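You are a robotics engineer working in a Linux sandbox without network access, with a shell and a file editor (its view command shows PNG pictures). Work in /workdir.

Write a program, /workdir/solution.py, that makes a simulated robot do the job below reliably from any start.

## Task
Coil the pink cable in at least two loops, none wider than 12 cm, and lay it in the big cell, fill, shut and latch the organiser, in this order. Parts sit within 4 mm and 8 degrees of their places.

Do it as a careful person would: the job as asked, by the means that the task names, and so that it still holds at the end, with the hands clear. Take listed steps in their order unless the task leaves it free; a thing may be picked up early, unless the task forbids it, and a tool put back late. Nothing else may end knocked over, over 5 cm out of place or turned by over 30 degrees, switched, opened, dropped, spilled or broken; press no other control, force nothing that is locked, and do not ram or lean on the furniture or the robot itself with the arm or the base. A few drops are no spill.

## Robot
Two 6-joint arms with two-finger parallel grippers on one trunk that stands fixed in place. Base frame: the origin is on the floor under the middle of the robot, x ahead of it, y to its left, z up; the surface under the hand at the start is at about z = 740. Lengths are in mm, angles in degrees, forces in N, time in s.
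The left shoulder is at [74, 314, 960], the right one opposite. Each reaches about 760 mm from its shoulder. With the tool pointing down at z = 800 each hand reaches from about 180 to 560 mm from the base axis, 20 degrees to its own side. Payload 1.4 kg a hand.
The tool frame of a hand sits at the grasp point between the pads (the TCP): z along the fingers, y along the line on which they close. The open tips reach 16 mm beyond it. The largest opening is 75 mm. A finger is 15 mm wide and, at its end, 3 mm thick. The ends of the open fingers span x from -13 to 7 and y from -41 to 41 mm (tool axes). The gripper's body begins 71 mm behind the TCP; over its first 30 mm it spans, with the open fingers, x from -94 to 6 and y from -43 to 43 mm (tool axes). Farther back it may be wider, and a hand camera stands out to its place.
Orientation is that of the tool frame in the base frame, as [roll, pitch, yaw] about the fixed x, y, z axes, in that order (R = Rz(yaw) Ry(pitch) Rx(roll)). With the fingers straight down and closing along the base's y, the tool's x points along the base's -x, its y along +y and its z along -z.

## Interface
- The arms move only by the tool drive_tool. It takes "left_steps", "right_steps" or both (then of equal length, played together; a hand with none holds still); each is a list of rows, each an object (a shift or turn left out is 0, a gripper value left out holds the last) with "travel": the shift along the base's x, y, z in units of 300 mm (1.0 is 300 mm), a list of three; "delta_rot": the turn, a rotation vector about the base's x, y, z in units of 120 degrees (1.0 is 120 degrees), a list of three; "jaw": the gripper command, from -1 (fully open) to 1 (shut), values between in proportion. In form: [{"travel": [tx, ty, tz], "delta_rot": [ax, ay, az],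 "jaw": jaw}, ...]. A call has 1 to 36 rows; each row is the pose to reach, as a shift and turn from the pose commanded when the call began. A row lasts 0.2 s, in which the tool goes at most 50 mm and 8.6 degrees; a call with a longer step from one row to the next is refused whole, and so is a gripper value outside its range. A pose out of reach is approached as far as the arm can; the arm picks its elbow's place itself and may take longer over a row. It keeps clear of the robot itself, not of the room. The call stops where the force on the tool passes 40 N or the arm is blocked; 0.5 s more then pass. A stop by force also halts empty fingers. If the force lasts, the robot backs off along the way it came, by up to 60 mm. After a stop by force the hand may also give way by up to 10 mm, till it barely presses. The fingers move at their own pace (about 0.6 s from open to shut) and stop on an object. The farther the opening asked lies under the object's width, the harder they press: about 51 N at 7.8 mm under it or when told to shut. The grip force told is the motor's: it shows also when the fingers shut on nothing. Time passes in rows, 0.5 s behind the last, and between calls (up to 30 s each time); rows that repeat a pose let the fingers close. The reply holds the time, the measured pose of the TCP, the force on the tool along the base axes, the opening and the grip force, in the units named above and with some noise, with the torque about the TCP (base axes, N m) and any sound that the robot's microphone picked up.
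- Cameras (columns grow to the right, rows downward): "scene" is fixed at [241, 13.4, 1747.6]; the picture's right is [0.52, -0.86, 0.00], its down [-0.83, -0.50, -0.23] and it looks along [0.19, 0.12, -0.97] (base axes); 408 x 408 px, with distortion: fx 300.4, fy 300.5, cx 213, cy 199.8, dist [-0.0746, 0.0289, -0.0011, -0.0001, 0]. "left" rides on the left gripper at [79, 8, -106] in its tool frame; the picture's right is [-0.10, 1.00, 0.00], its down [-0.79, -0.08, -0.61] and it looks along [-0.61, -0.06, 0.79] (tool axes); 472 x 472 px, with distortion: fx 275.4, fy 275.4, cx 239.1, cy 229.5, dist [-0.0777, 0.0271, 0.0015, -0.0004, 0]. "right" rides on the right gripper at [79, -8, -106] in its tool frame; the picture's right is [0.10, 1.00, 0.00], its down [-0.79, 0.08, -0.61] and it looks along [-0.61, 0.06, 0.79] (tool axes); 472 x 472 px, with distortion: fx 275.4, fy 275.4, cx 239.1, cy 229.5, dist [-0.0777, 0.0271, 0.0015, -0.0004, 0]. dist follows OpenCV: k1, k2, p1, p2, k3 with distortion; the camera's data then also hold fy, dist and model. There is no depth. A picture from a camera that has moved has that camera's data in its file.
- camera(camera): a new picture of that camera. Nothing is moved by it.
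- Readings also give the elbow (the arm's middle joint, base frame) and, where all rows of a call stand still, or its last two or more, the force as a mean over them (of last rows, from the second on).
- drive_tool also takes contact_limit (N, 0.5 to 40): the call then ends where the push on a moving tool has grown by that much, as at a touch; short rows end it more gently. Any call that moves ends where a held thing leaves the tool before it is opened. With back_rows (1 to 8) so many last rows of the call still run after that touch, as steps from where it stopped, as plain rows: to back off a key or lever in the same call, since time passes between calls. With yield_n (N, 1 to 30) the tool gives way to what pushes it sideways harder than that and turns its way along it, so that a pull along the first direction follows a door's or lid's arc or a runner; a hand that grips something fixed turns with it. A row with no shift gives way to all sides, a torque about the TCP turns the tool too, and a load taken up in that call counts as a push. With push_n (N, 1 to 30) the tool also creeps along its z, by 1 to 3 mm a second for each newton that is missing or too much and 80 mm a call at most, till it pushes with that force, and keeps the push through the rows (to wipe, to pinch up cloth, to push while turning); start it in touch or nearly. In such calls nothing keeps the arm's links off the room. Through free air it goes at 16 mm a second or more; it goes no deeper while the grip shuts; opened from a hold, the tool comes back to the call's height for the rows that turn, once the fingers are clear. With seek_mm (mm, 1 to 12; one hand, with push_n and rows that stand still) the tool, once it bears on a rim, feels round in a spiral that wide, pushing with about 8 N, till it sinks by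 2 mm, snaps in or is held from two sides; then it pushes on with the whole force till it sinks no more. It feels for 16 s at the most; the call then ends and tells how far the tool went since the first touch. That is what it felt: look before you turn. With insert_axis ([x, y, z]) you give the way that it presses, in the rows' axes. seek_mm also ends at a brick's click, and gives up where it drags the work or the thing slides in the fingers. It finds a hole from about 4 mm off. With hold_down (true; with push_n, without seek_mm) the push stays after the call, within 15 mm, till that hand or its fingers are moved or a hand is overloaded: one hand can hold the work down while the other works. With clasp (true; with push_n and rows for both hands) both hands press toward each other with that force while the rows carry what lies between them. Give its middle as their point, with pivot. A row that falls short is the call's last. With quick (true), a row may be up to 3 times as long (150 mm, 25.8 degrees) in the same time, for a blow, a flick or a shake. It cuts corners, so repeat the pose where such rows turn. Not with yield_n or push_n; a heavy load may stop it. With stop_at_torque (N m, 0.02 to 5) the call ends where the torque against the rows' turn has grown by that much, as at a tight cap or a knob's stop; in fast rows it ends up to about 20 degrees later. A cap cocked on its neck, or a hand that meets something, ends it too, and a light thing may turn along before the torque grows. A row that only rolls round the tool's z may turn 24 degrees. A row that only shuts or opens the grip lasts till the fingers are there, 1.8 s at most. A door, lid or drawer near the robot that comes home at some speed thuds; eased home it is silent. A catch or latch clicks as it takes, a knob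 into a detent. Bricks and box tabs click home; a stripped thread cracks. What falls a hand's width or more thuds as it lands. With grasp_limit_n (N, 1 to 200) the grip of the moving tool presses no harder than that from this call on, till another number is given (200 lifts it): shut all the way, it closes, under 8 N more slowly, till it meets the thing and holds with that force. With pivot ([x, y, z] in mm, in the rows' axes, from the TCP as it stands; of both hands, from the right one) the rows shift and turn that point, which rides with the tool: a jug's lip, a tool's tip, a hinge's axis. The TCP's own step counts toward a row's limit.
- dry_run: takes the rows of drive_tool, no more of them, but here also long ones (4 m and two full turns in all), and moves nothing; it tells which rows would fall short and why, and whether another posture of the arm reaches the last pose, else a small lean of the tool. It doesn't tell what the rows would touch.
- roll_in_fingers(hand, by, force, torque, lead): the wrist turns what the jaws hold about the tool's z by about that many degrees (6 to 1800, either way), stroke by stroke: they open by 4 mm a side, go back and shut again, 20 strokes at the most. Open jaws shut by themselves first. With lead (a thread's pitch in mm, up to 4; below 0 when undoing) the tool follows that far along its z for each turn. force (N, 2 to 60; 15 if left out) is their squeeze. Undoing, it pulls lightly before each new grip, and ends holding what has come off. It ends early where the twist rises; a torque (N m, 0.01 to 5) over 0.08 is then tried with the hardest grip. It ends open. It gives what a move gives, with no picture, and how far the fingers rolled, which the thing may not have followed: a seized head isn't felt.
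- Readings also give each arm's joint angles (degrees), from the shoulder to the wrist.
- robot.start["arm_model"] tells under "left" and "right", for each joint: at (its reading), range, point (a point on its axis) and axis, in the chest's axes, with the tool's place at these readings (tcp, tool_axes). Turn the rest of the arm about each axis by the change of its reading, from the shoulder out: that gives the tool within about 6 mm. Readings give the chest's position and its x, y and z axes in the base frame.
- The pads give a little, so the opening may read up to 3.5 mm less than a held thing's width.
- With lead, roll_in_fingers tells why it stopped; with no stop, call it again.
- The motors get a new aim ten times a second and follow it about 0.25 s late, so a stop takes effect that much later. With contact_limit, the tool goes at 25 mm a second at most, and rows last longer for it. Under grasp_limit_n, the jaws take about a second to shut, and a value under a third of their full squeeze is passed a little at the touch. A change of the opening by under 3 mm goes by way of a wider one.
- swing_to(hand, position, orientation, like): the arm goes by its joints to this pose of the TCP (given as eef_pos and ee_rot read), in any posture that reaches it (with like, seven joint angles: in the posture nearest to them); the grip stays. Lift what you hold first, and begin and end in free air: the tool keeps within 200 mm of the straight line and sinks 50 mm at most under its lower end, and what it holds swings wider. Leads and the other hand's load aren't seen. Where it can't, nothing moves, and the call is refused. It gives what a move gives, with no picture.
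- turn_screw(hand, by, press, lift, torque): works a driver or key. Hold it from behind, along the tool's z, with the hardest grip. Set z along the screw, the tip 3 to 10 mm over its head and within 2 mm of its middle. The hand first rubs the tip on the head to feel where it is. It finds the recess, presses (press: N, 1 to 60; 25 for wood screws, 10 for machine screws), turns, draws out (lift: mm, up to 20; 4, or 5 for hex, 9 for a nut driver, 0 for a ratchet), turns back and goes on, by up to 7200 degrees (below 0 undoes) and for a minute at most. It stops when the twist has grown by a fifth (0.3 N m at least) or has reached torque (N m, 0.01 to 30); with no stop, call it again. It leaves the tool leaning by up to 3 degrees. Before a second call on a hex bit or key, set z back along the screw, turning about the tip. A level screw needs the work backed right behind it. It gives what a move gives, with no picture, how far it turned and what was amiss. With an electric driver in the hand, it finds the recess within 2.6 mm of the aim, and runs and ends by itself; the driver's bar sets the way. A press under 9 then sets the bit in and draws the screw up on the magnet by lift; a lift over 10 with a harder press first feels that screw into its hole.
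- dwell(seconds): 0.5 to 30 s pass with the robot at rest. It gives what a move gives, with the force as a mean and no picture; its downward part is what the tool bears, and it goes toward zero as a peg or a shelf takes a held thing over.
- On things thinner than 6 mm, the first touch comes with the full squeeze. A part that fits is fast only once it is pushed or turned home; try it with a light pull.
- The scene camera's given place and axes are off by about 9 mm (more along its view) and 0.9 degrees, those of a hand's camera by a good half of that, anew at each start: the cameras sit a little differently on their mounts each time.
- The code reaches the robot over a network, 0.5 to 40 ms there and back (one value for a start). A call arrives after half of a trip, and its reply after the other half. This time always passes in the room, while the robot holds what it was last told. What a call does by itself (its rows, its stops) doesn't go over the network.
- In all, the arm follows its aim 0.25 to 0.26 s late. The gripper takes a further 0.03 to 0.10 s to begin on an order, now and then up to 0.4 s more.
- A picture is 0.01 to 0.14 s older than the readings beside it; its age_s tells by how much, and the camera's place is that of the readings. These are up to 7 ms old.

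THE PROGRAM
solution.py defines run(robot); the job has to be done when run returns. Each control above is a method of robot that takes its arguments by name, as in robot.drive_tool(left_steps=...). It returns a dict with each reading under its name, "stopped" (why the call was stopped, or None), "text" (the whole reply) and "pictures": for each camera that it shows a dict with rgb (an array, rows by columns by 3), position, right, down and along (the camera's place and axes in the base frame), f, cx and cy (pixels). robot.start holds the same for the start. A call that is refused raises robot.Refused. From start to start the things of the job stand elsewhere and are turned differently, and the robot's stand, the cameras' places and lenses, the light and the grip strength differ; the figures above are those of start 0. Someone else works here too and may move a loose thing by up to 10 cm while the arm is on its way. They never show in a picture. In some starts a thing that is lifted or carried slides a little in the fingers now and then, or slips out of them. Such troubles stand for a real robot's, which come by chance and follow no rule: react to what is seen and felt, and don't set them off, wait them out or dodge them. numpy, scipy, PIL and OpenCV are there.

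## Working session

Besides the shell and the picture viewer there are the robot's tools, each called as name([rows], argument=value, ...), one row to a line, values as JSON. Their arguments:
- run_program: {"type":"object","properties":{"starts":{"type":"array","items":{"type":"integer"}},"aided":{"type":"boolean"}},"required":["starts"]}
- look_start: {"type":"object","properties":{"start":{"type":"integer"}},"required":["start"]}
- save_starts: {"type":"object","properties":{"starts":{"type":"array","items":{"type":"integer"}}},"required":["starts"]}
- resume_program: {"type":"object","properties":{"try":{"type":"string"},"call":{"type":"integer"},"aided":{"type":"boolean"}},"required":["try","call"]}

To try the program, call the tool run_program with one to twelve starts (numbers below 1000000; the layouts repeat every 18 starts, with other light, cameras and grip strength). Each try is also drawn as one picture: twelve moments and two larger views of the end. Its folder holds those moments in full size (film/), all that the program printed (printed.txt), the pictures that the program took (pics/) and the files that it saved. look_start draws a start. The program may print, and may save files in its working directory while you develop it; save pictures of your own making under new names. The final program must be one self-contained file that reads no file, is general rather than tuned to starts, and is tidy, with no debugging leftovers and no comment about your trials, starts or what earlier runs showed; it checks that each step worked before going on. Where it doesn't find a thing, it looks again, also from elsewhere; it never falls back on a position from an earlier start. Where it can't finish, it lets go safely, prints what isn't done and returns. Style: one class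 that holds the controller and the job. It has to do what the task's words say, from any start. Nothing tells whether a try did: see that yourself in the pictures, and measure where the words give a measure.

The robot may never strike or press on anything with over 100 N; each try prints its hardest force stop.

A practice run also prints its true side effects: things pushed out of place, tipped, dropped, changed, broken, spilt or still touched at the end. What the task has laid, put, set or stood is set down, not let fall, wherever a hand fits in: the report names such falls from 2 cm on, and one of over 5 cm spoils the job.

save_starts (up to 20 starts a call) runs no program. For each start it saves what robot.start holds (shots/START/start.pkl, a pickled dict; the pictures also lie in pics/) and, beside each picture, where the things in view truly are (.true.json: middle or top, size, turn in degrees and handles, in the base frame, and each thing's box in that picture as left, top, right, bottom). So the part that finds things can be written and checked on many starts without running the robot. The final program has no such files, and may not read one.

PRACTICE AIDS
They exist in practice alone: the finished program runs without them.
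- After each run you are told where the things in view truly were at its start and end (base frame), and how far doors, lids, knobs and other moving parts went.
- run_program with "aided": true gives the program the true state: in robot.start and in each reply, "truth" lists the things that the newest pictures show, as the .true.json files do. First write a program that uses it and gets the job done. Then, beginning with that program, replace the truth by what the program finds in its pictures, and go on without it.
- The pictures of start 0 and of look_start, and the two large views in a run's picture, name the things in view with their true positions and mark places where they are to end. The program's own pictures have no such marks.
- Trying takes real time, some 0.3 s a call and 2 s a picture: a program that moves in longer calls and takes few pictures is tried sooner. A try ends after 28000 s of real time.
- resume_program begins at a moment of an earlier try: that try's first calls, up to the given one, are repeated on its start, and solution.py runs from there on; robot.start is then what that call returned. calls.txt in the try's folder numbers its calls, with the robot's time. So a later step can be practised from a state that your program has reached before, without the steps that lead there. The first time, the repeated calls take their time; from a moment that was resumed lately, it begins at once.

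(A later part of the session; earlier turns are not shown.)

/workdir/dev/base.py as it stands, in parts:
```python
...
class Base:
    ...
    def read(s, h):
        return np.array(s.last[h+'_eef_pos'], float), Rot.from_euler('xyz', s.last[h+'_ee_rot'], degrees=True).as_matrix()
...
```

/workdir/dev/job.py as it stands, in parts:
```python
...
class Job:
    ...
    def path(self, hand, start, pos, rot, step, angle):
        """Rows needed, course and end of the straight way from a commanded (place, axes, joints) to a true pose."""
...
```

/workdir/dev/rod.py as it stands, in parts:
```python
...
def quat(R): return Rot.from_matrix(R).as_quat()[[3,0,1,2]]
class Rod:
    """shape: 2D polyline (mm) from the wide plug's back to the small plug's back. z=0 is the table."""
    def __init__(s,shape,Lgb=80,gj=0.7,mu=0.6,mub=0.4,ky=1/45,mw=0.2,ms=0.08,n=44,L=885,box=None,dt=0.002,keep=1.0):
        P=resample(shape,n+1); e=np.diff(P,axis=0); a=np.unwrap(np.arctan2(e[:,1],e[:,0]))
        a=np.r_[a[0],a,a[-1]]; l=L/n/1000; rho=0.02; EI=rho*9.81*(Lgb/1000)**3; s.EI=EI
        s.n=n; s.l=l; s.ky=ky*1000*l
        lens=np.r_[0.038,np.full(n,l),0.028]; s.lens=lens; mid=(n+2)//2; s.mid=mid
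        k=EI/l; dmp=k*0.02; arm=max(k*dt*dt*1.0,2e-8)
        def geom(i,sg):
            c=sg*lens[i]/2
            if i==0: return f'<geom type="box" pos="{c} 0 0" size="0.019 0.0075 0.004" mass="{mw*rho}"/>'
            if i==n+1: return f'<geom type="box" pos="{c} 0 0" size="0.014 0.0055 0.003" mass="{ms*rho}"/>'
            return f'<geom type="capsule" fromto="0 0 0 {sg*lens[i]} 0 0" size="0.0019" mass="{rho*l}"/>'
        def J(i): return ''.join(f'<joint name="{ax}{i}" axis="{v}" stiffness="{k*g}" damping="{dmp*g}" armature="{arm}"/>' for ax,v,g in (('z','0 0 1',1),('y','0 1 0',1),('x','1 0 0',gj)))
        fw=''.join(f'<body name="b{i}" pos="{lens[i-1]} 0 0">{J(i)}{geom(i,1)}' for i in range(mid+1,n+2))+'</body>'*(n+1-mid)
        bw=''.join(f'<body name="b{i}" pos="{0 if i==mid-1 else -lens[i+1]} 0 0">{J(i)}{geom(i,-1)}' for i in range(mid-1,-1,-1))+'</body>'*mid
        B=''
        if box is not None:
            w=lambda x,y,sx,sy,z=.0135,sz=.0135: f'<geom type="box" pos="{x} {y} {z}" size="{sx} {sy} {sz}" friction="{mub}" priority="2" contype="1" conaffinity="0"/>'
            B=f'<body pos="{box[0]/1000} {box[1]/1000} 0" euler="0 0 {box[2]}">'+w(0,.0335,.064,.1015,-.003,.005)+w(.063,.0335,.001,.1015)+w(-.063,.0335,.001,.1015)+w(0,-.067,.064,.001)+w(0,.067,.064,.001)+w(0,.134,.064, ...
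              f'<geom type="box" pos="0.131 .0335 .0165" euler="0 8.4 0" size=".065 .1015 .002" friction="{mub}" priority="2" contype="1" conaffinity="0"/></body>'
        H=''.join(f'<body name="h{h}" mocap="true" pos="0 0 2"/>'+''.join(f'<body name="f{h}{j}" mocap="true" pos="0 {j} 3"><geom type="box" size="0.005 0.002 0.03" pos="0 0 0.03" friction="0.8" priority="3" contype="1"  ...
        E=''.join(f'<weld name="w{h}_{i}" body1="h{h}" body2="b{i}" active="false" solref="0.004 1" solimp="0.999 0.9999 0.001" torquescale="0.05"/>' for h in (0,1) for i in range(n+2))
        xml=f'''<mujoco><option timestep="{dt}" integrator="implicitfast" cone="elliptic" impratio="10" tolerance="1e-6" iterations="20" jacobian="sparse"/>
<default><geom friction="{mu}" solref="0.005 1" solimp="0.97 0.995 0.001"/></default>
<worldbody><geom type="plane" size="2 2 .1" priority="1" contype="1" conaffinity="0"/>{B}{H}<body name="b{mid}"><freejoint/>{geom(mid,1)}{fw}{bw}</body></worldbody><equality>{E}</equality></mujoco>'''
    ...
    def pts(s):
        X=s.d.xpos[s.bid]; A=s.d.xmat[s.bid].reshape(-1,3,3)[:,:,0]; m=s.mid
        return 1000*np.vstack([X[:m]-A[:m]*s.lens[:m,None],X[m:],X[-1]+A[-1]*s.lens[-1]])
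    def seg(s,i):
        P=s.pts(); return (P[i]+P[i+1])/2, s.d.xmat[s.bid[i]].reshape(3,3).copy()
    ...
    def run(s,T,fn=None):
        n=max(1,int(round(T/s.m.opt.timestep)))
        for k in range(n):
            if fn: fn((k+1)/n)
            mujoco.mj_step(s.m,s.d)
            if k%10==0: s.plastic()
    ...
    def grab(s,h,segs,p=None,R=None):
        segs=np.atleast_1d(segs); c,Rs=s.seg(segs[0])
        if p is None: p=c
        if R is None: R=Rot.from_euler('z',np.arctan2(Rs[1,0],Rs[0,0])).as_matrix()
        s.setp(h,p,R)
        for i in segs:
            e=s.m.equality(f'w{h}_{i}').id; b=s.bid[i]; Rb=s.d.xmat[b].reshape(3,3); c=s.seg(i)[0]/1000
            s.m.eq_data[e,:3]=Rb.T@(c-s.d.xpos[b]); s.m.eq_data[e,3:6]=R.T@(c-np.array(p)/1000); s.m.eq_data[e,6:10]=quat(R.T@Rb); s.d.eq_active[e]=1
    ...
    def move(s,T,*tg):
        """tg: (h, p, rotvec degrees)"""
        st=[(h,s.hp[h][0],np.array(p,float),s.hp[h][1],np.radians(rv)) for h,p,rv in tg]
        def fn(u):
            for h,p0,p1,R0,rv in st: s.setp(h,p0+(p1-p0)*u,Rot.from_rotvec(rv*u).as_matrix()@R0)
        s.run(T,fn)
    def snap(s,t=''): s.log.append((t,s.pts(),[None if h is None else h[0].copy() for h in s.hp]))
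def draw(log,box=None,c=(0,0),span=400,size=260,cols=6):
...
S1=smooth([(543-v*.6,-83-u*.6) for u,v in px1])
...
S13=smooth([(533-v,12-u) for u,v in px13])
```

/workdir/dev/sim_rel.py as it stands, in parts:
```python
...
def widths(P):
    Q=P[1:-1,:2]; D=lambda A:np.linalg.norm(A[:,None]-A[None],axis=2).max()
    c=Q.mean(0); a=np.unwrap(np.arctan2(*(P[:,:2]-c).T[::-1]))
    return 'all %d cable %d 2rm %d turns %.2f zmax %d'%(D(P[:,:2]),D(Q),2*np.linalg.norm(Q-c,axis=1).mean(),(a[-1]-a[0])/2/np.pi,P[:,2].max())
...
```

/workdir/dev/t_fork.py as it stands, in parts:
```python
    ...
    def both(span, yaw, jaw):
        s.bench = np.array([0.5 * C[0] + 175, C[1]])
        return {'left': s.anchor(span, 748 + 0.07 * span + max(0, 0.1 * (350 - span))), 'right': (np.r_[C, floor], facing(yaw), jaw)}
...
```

View /workdir/v/a.png

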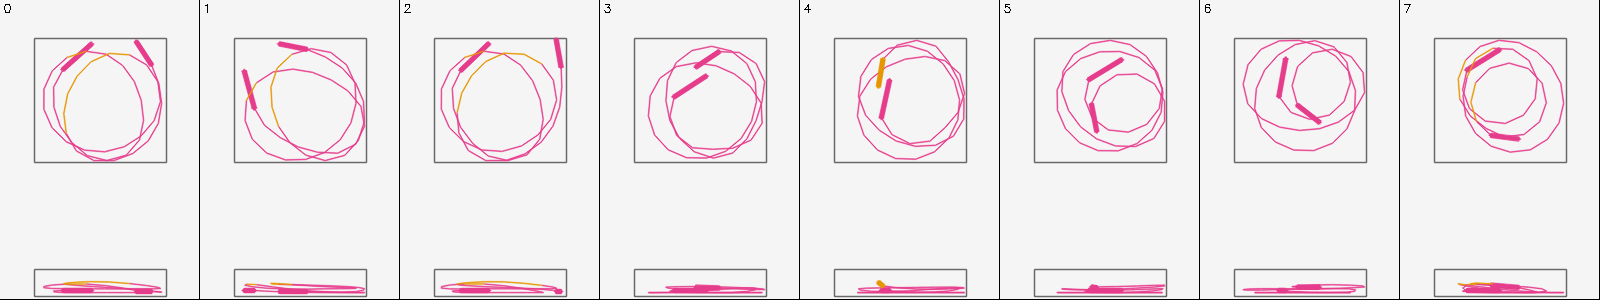

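```bash
cd /workdir
sed -i 's/size="0.005 0.002 0.03" pos="0 0 0.03"/size="0.008 0.0015 0.04" pos="0 0 0.04"/' dev/rod.py
cat > dev/sim_in.py <<'E'
import sys; sys.path.insert(0,'/workdir/dev')
from rod import *
from sim_rel import widths
from multiprocessing import Pool
H=lambda a: np.array([np.cos(np.radians(a)),np.sin(np.radians(a))])
wrap=lambda a:(a+180)%360-180
class W(Rod):
    gap=[9.3,7.3]
    def setp(s,h,p,R):
        Rod.setp(s,h,p,R)
        for j,sg in enumerate((1,-1)):
            s.d.mocap_pos[3*h+1+j]=(np.array(p)+R@[0,sg*s.gap[h],-3])/1000; s.d.mocap_quat[3*h+1+j]=quat(R)
    def release(s,h):
        Rod.release(s,h); s.d.mocap_pos[3*h+1:3*h+3,2]=3
    def head(s,h):
        P=s.pts(); e=P[0]-P[1] if h==0 else P[-1]-P[-2]; return np.degrees(np.arctan2(e[1],e[0]))
    def take(s,h):
        i=0 if h==0 else s.n+1; c,R=s.seg(i); s.yaw=getattr(s,'yaw',[0,0]); s.yaw[h]=s.head(h)
        Rz=Rot.from_euler('z',np.arctan2(R[1,0],R[0,0])).as_matrix()
        D=Rz.T@R; flip=np.diag([1,-1,-1]) if D[2,2]<0 else np.eye(3)
        # the pads square the plug up
        rv=Rot.from_matrix(Rz@flip@R.T).as_rotvec()
        s.grab(h,i,R=R@flip); s.move(.2,(h,c,np.degrees(rv)))
    def to(s,T,*tg):
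        s.move(T,*[(h,p,[0,0,y-s.yaw[h]]) for h,p,y in tg])
        for h,p,y in tg: s.yaw[h]=y
def trial(kw):
    o=dict(r=40,rm=40,z=12,B=0,adv=170,n=5,st=180,mu=.65,mub=.65,Lgb=98,sh=13,out=0,y0=45); o.update(kw); o=type('o',(),o)
    S={13:S13,1:S1}[o.sh]; S=S-S[0]+[130,-220]
    s=W(S,Lgb=o.Lgb,gj=1,mu=o.mu,mub=o.mub,ky=1/50,mw=.15,ms=.07,box=(0,0,0))
    s.take(0); s.to(.4,(0,s.hp[0][0]+[0,0,90],s.yaw[0]))
    y=o.y0
    s.to(1.2,(0,[*(o.r*H(y+90)),80],y)); s.to(.5,(0,[*(o.r*H(y+90)),o.z],y))
    if o.B:
        s.take(1); s.to(.6,(1,s.hp[1][0]+[0,0,100],s.yaw[1])); reach=820
        def B(l): return [-50,-60-l*np.cos(np.radians(o.B))*.88,27+l*np.sin(np.radians(o.B))*.88]
        s.to(1.5,(1,B(reach),-90))
    s.snap(str(list(kw.values())))
    for k in range(o.n):
        y0=s.yaw[0]; p0=s.hp[0][0].copy(); N=int(o.st/20)
        for j in range(1,N+1):
            y=y0-o.st*j/N; u=j/N; r=o.r+(o.rm-o.r)*np.sin(np.pi*u)
            p=np.r_[r*H(y+90),o.z]; p=p+(p0-np.r_[o.r*H(y0+90),o.z])*max(0,1-3*u)
            tg=[(0,p,y)]
            if o.B: reach=max(reach-o.adv/N,150); tg.append((1,B(reach),-90))
            s.to(.2,*tg)
        s.snap(k); s.release(0); s.run(.8); s.snap(); s.take(0)
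    print(kw,widths(s.pts()),flush=True)
    return s.log
if __name__=='__main__':
    A=eval(sys.argv[1])
    with Pool(2) as p: L=p.map(trial,A)
    m=max(map(len,L))
    cv2.imwrite('/workdir/v/a.png',np.vstack([draw(l,box=np.array([0,0,0.]),c=(0,-30),span=260,size=160,cols=m) for l in L]))
E
time python dev/sim_in.py "[{},{'rm':20},{'B':30},{'B':50,'rm':30}]"
```

```text
{} all 420 cable 420 2rm 305 turns 0.65 zmax 41
{'rm': 20} all 432 cable 432 2rm 296 turns 0.70 zmax 34
{'B': 30} all 360 cable 360 2rm 208 turns 0.66 zmax 94
{'B': 50, 'rm': 30} all 320 cable 320 2rm 193 turns 0.56 zmax 128
real	0m38.064s
user	1m14.790s
sys	0m0.094s
```

View /workdir/v/a.png

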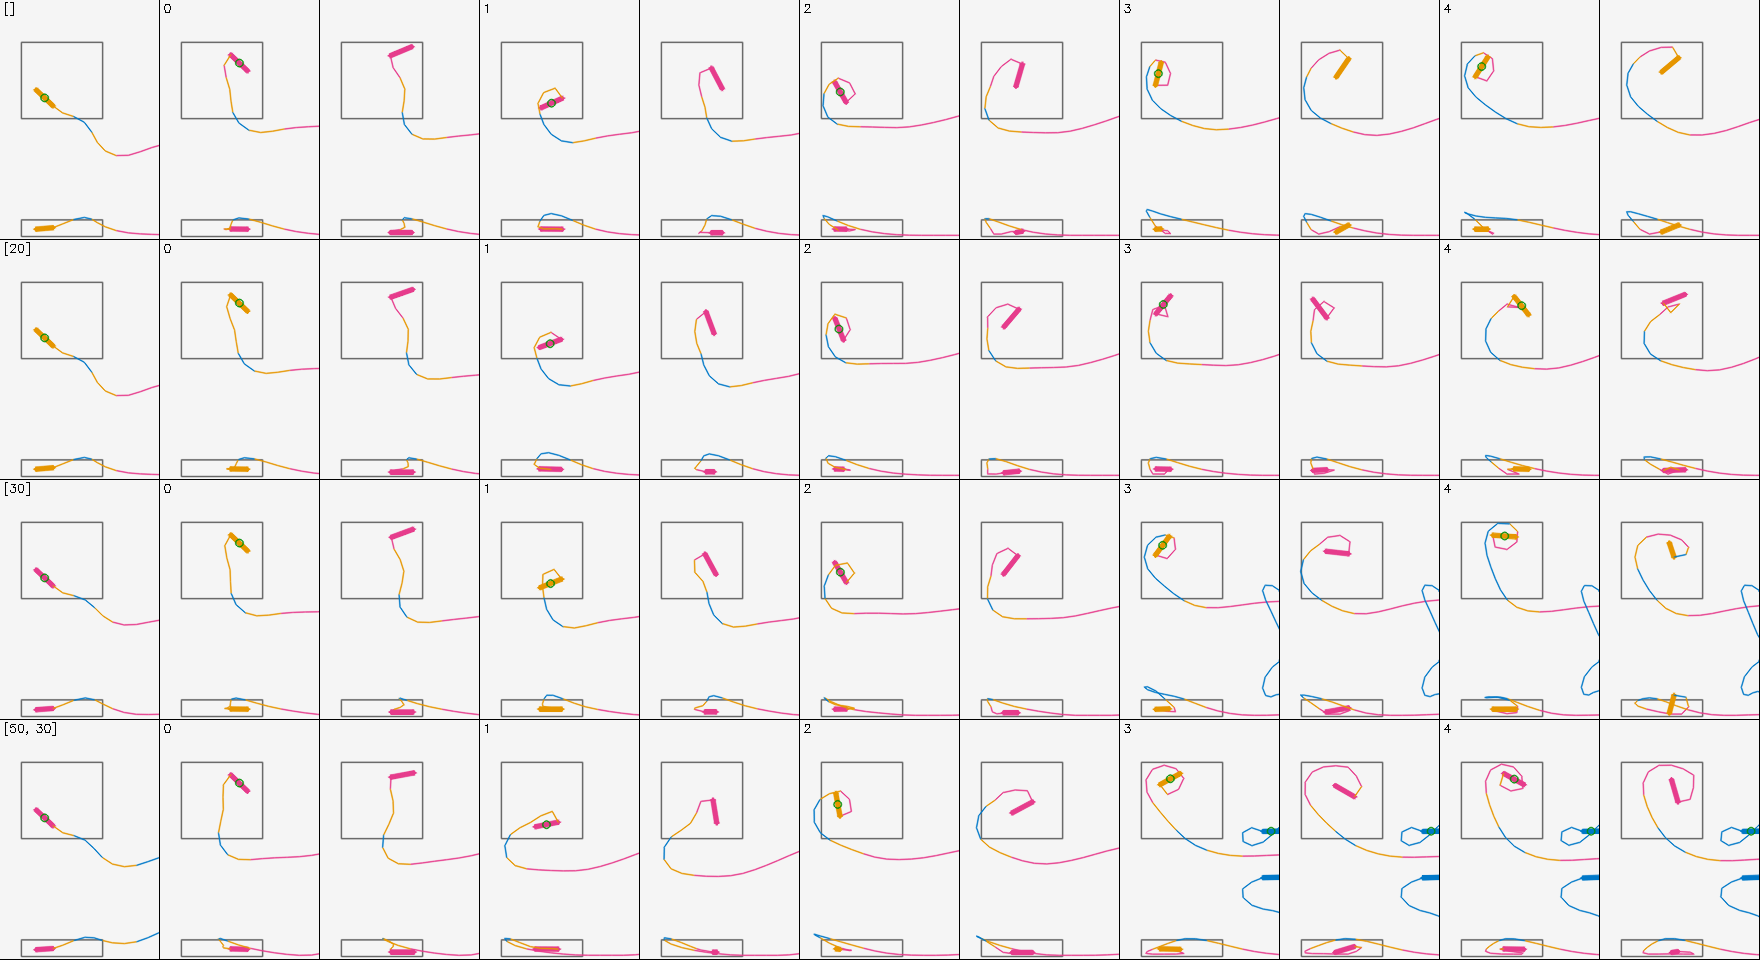

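```bash
cd /workdir
cat > dev/sim_an.py <<'E'
import sys; sys.path.insert(0,'/workdir/dev')
from sim_in import *
def trial(kw):
    o=dict(mid=23,h=300,Y=440,y0=130,rho=35,ph=0,pe=-90,re=35,mu=.65,mub=.65,Lgb=98,sh=13,p=1.0,cy=0,ay=50); o.update(kw); o=type('o',(),o)
    S={13:S13,1:S1}[o.sh]; S=(S-S[len(S)//2])@np.array([[0,-1],[1,0]])+[0,-260]
    s=W(S,Lgb=o.Lgb,gj=1,mu=o.mu,mub=o.mub,ky=1/50,mw=.15,ms=.07,box=(0,0,0)); s.gap=[3.6,7.3]
    s.yaw=[0,0]; c,R=s.seg(o.mid); s.yaw[0]=np.degrees(np.arctan2(R[1,0],R[0,0]))%360; s.grab(0,o.mid)
    s.to(.4,(0,c+[0,0,70],s.yaw[0])); s.to(1.2,(0,[0,o.ay,70],180)); s.to(.4,(0,[0,o.ay,7],180))
    s.take(1); s.yaw[1]=wrap(s.yaw[1]+90)-90; s.snap(str(list(kw.values())))
    s.to(.4,(1,s.hp[1][0]+[0,0,80],s.yaw[1]))
    N=20; sweep=o.Y-o.y0
    def P(u):
        a=o.pe-(1-u)*o.ph; r=o.rho+(o.re-o.rho)*u
        return [*(r*H(a)+[0,o.cy*(1-u)]),14+(o.h-14)*(1-u)**o.p]
    s.to(1.5,(1,P(0),-90+o.y0)); s.snap()
    for j in range(1,N+1):
        u=j/N; s.to(.2,(1,P(u),-90+o.y0+sweep*u))
        if j%3==2: s.snap(j)
    s.release(1); s.run(.8); s.snap('free')
    return s.log
if __name__=='__main__':
    A=eval(sys.argv[1])
    with Pool(2) as p: L=p.map(trial,A)
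    m=max(map(len,L))
    cv2.imwrite('/workdir/v/a.png',np.vstack([draw(l,box=np.array([0,0,0.]),c=(0,-30),span=300,size=170,cols=m) for l in L]))
E
time python dev/sim_an.py "[{'ph':0,'rho':0},{'ph':360},{'ph':360,'y0':230},{'ph':0,'rho':0,'y0':260}]"
```

```text
real	0m15.855s
user	0m30.295s
sys	0m0.075s
```

View /workdir/v/a.png

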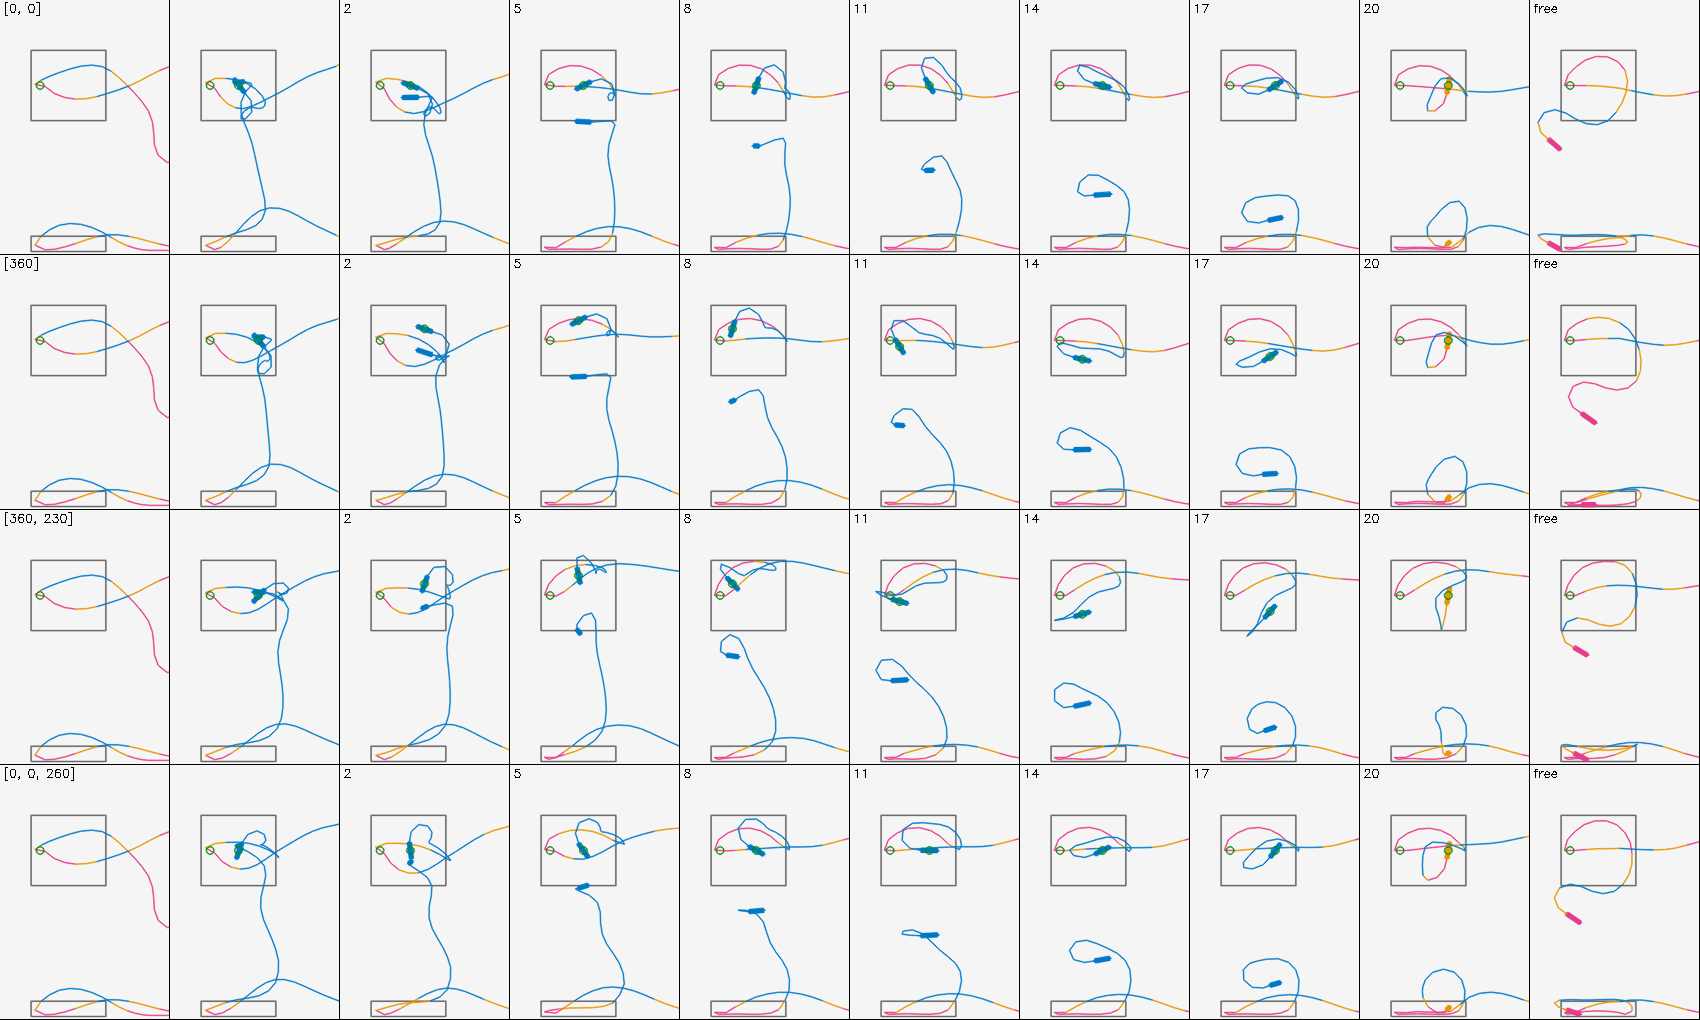

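```bash
cd /workdir; cat > /tmp/d.py <<'E'
import sys; sys.path.insert(0,'/workdir/dev')
from sim_in import *
S=S13; S=(S-S[len(S)//2])@np.array([[0,-1],[1,0]])+[0,-260]
s=W(S,Lgb=98,gj=1,mu=.65,mub=.65,ky=1/50,mw=.15,ms=.07,box=(0,0,0)); s.gap=[3.6,7.3]; s.snap()
s.yaw=[0,0]; c,R=s.seg(23); s.yaw[0]=np.degrees(np.arctan2(R[1,0],R[0,0]))%360; print(s.yaw,c); s.grab(0,23)
s.to(.4,(0,c+[0,0,70],s.yaw[0])); s.snap(); s.to(1.2,(0,[0,50,70],180)); s.snap(); s.to(.4,(0,[0,50,7],180)); s.snap()
cv2.imwrite('/workdir/v/a.png',draw(s.log,box=np.array([0,0,0.]),c=(0,-200),span=700,size=300,cols=4))
E
python /tmp/d.py
```

```text
[np.float64(202.29446317150945), 0] [  -9.63184064 -263.95730036    1.89280284]
```

View /workdir/v/a.png

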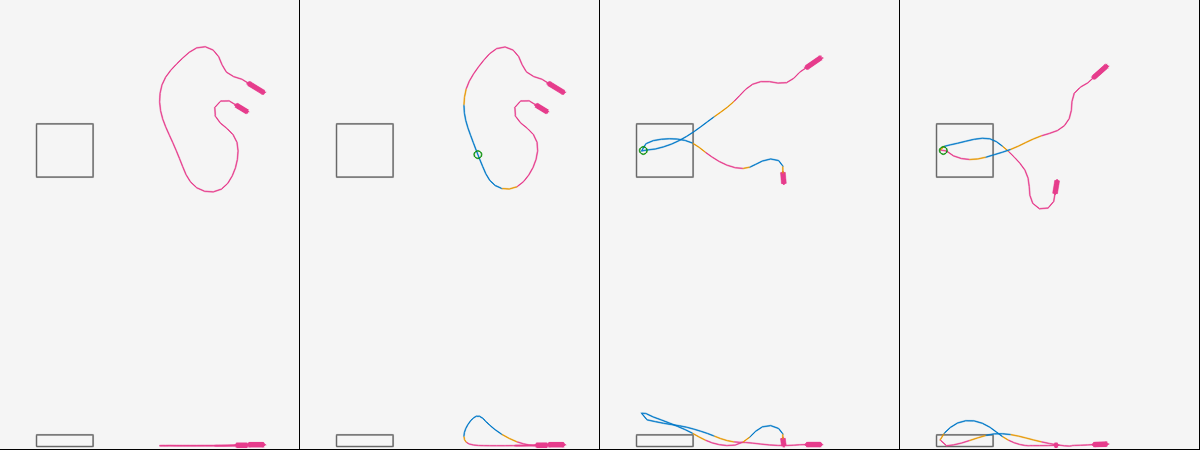

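```bash
cd /workdir; sed -i 's/torquescale="0.05"/torquescale="0.5"/' dev/rod.py; time python dev/sim_an.py "[{'ph':0,'rho':0},{'ph':360},{'ph':360,'y0':230},{'ph':0,'rho':0,'y0':260}]"
```

```text
real	0m11.302s
user	0m21.980s
sys	0m0.080s
```

View /workdir/v/a.png

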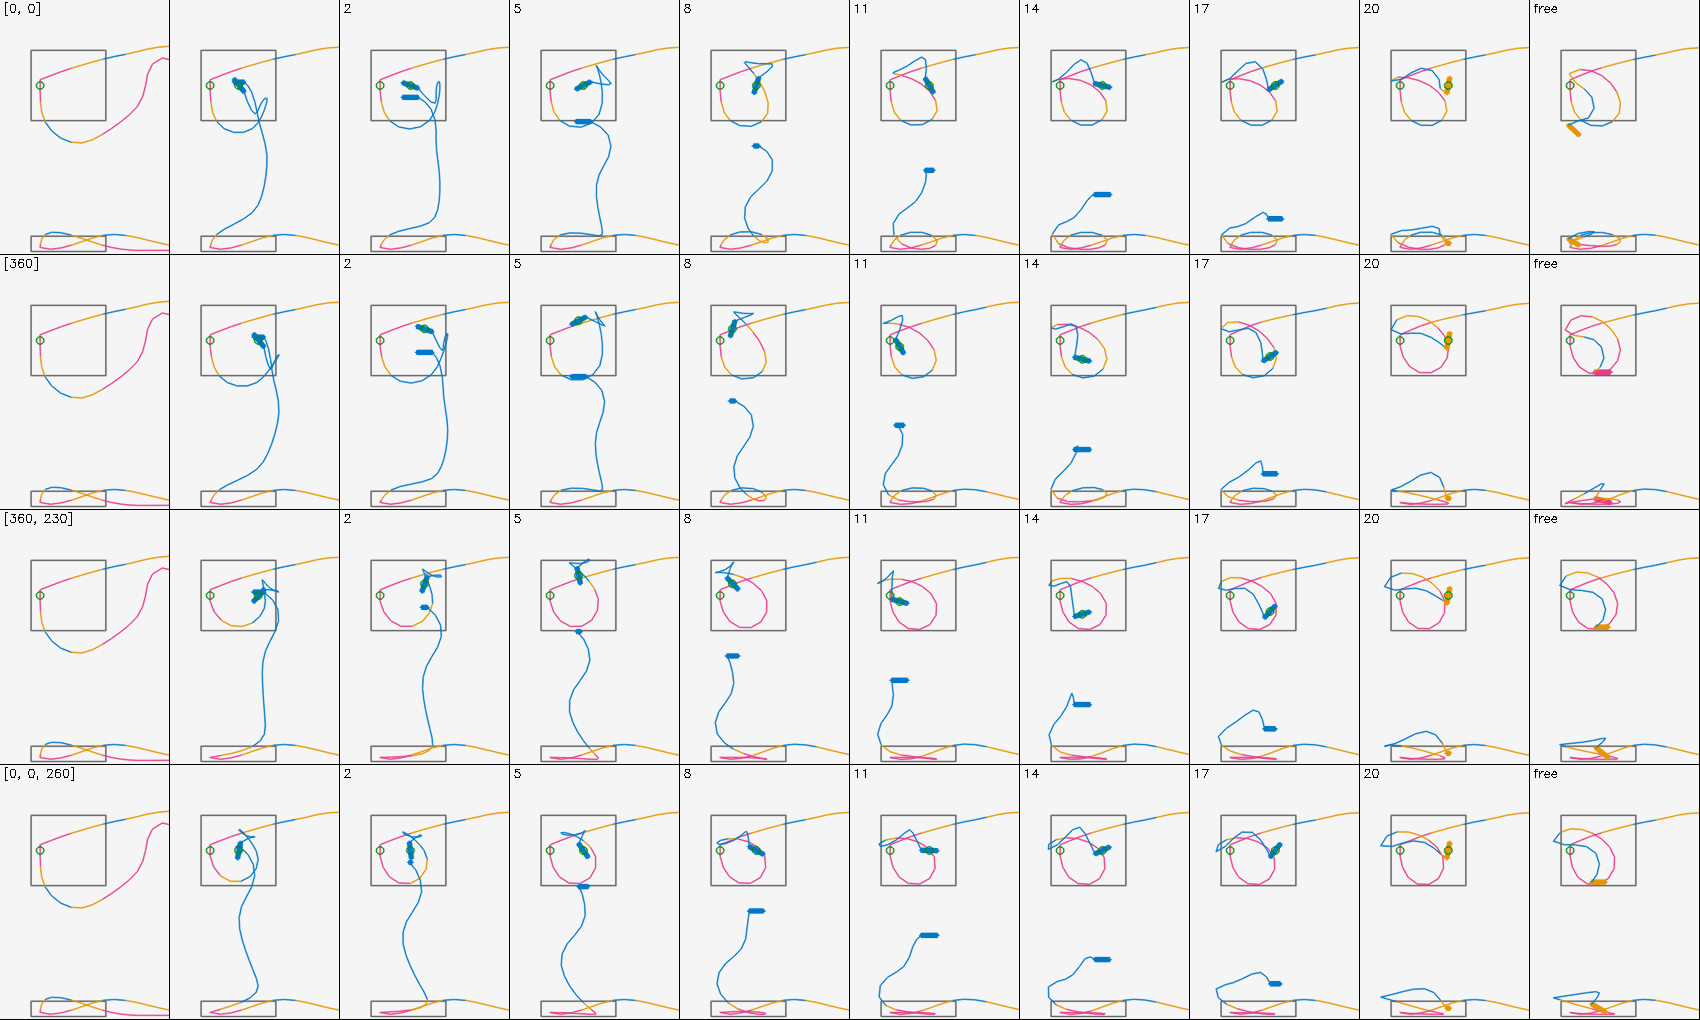

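```bash
cd /workdir
python - <<'E'
import re
t=open('dev/rod.py').read()
t=t.replace('''<geom type="box" size="0.008 0.0015 0.04" pos="0 0 0.04" friction="0.8" priority="3" contype="1" conaffinity="0"/></body>''','''<geom type="mesh" mesh="fin" friction="0.8" priority="3" contype="1" conaffinity="0"/><geom type="box" size="0.05 0.036 0.05" pos="0.044 0 0.137" friction="0.8" priority="3" contype="1" conaffinity="0"/></body>''')
t=t.replace('<default>','<asset><mesh name="fin" scale=".001 .001 .001" vertex="-7 -1.5 0 -7 1.5 0 8 -1.5 0 8 1.5 0 -7 -2 87 -7 2 87 70 -2 87 70 2 87"/></asset><default>')
open('dev/rod.py','w').write(t)
E
cat > dev/sim_sw.py <<'E'
import sys; sys.path.insert(0,'/workdir/dev')
from rod import *
from sim_rel import widths
from multiprocessing import Pool
H=lambda a: np.array([np.cos(np.radians(a)),np.sin(np.radians(a))])
wrap=lambda a:(a+180)%360-180
Rz=lambda a:Rot.from_euler('z',a,degrees=True).as_matrix()
def Lean(v): return Rot.from_rotvec(np.radians([-v[1],v[0],0])).as_matrix()   # top leans toward v (degrees)
class W(Rod):
    """hand state: position, yaw of the held piece's forward direction, lean vector"""
    def init(s): s.st=[None,None]; s.gap=[0,0]; s.flip=[0,0]; s.seg_of=[0,0]; return s
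    def put(s,h,st):
        s.st[h]=st; R=Lean(st[4:6])@Rz(st[3]); Rod.setp(s,h,st[:3],R); F=R@Rz(s.flip[h])
        for j,sg in enumerate((1,-1)):
            s.d.mocap_pos[3*h+1+j]=(st[:3]+F@[0,sg*s.gap[h],-3])/1000; s.d.mocap_quat[3*h+1+j]=quat(F)
    def release(s,h):
        Rod.release(s,h); s.d.mocap_pos[3*h+1:3*h+3,2]=3
    def take(s,h,i,near,flip=0):
        c,R=s.seg(i); y=np.degrees(np.arctan2(R[1,0],R[0,0]))+(180 if i==0 else 0); y=near+wrap(y-near)
        s.gap[h]=10 if i==0 else 8 if i==s.n+1 else 4.2; s.flip[h]=flip; s.seg_of[h]=i
        s.grab(h,i,R=Rz(y)); s.put(h,np.r_[c,y,0,0]); return y
    def to(s,T,*tg):
        a=[(h,s.st[h].copy(),np.r_[p,y,(l[0] if l else s.st[h][4:6])]) for h,p,y,*l in tg]
        def fn(u):
            for h,p,q in a: s.put(h,p+(q-p)*u)
        s.run(T,fn)
    def up(s,h,d,T=.4): s.to(T,(h,s.st[h][:3]+[0,0,d],s.st[h][3]))
def lay(s,h,sg,ax,o,y1,pe,snaps=(5,11,17)):
    """sg=+1 counter-clockwise. ax: angle of the anchor round the cell."""
    y0=s.st[h][3]; N=20
    def P(u):
        a=pe-sg*(1-u)*o.ph; r=o.rho+(o.re-o.rho)*u
        return [*(r*H(a)-o.off*H(ax)*(1-u)),o.ze+(o.h-o.ze)*(1-u)]
    ya=y0+(y1-y0)*o.pre
    s.to(1.5,(h,P(0),ya)); s.snap('top')
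    for j in range(1,N+1):
        u=j/N; s.to(.2,(h,P(u),ya+(y1-ya)*min(1,u/o.done)))
        if j in snaps: s.snap(j)
    s.snap('end'); s.release(h); s.run(.8); s.snap('free')
def trial(kw):
    o=dict(mid=22,h=300,rho=30,re=35,ph=360,off=20,pre=.5,done=.9,ze=16,mu=.65,mub=.65,Lgb=98,gj=1,sh=13,ra=62,za=12,YA=-343,YB=343,ax=225,pe=60,m2=18,anc=1); o.update(kw); o=type('o',(),o)
    S={13:S13,1:S1}[o.sh]; S=S-S[0]+[130,-200]
    s=W(S,Lgb=o.Lgb,gj=o.gj,mu=o.mu,mub=o.mub,ky=1/50,mw=.15,ms=.07,box=(0,0,0)).init()
    s.take(0,0,0,180); s.up(0,80); s.to(2.5,(0,[-20,330,70],90)); s.up(0,0)
    s.take(1,o.mid,270,180); s.up(1,50)
    s.to(1.2,(1,[*(o.ra*H(o.ax)),60],o.ax+90,45*H(o.ax)),(0,[60,330,60],0)); s.up(1,o.za-60); s.snap(str(list(kw.values())))
    lay(s,0,-1,o.ax,o,o.YA,o.pe)
    s.release(1); s.run(.6); s.snap('swap')
    s.take(1,s.n+1,-60); s.up(1,10); p=s.st[1][:3]
    if o.anc:
        P=s.pts()[10:28]; i=10+np.argmax((P[:-1,:2]+P[1:,:2])@H(135)); y=s.take(0,i,225,180)
        s.to(.6,(0,[*(o.ra*H(135)),o.za],225,45*H(135)))
    s.to(1,(1,[80,-300,40],30))
    lay(s,1,1,135,o,o.YB,-o.pe,(8,14))
    s.release(0); s.run(.6); s.snap('done')
    print(kw,widths(s.pts()),flush=True)
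    return s.log
def main(trial):
    A=eval(sys.argv[1])
    with Pool(2) as p: L=p.map(trial,A)
    m=max(map(len,L))
    cv2.imwrite('/workdir/v/a.png',np.vstack([draw(l,box=np.array([0,0,0.]),c=(0,0),span=230,size=135,cols=m) for l in L]))
if __name__=='__main__': main(trial)
E
time python dev/sim_sw.py "[{},{'pre':.8},{'sh':1,'pre':.8,'anc':0},{'sh':1,'pre':.3}]"
```

```text
{} all 153 cable 153 2rm 110 turns 2.56 zmax 61
{'pre': 0.8} all 142 cable 142 2rm 107 turns 1.41 zmax 36
{'sh': 1, 'pre': 0.8, 'anc': 0} all 200 cable 200 2rm 114 turns 2.40 zmax 44
{'sh': 1, 'pre': 0.3} all 159 cable 159 2rm 115 turns 2.49 zmax 57
real	0m38.376s
user	1m11.262s
sys	0m0.195s
```

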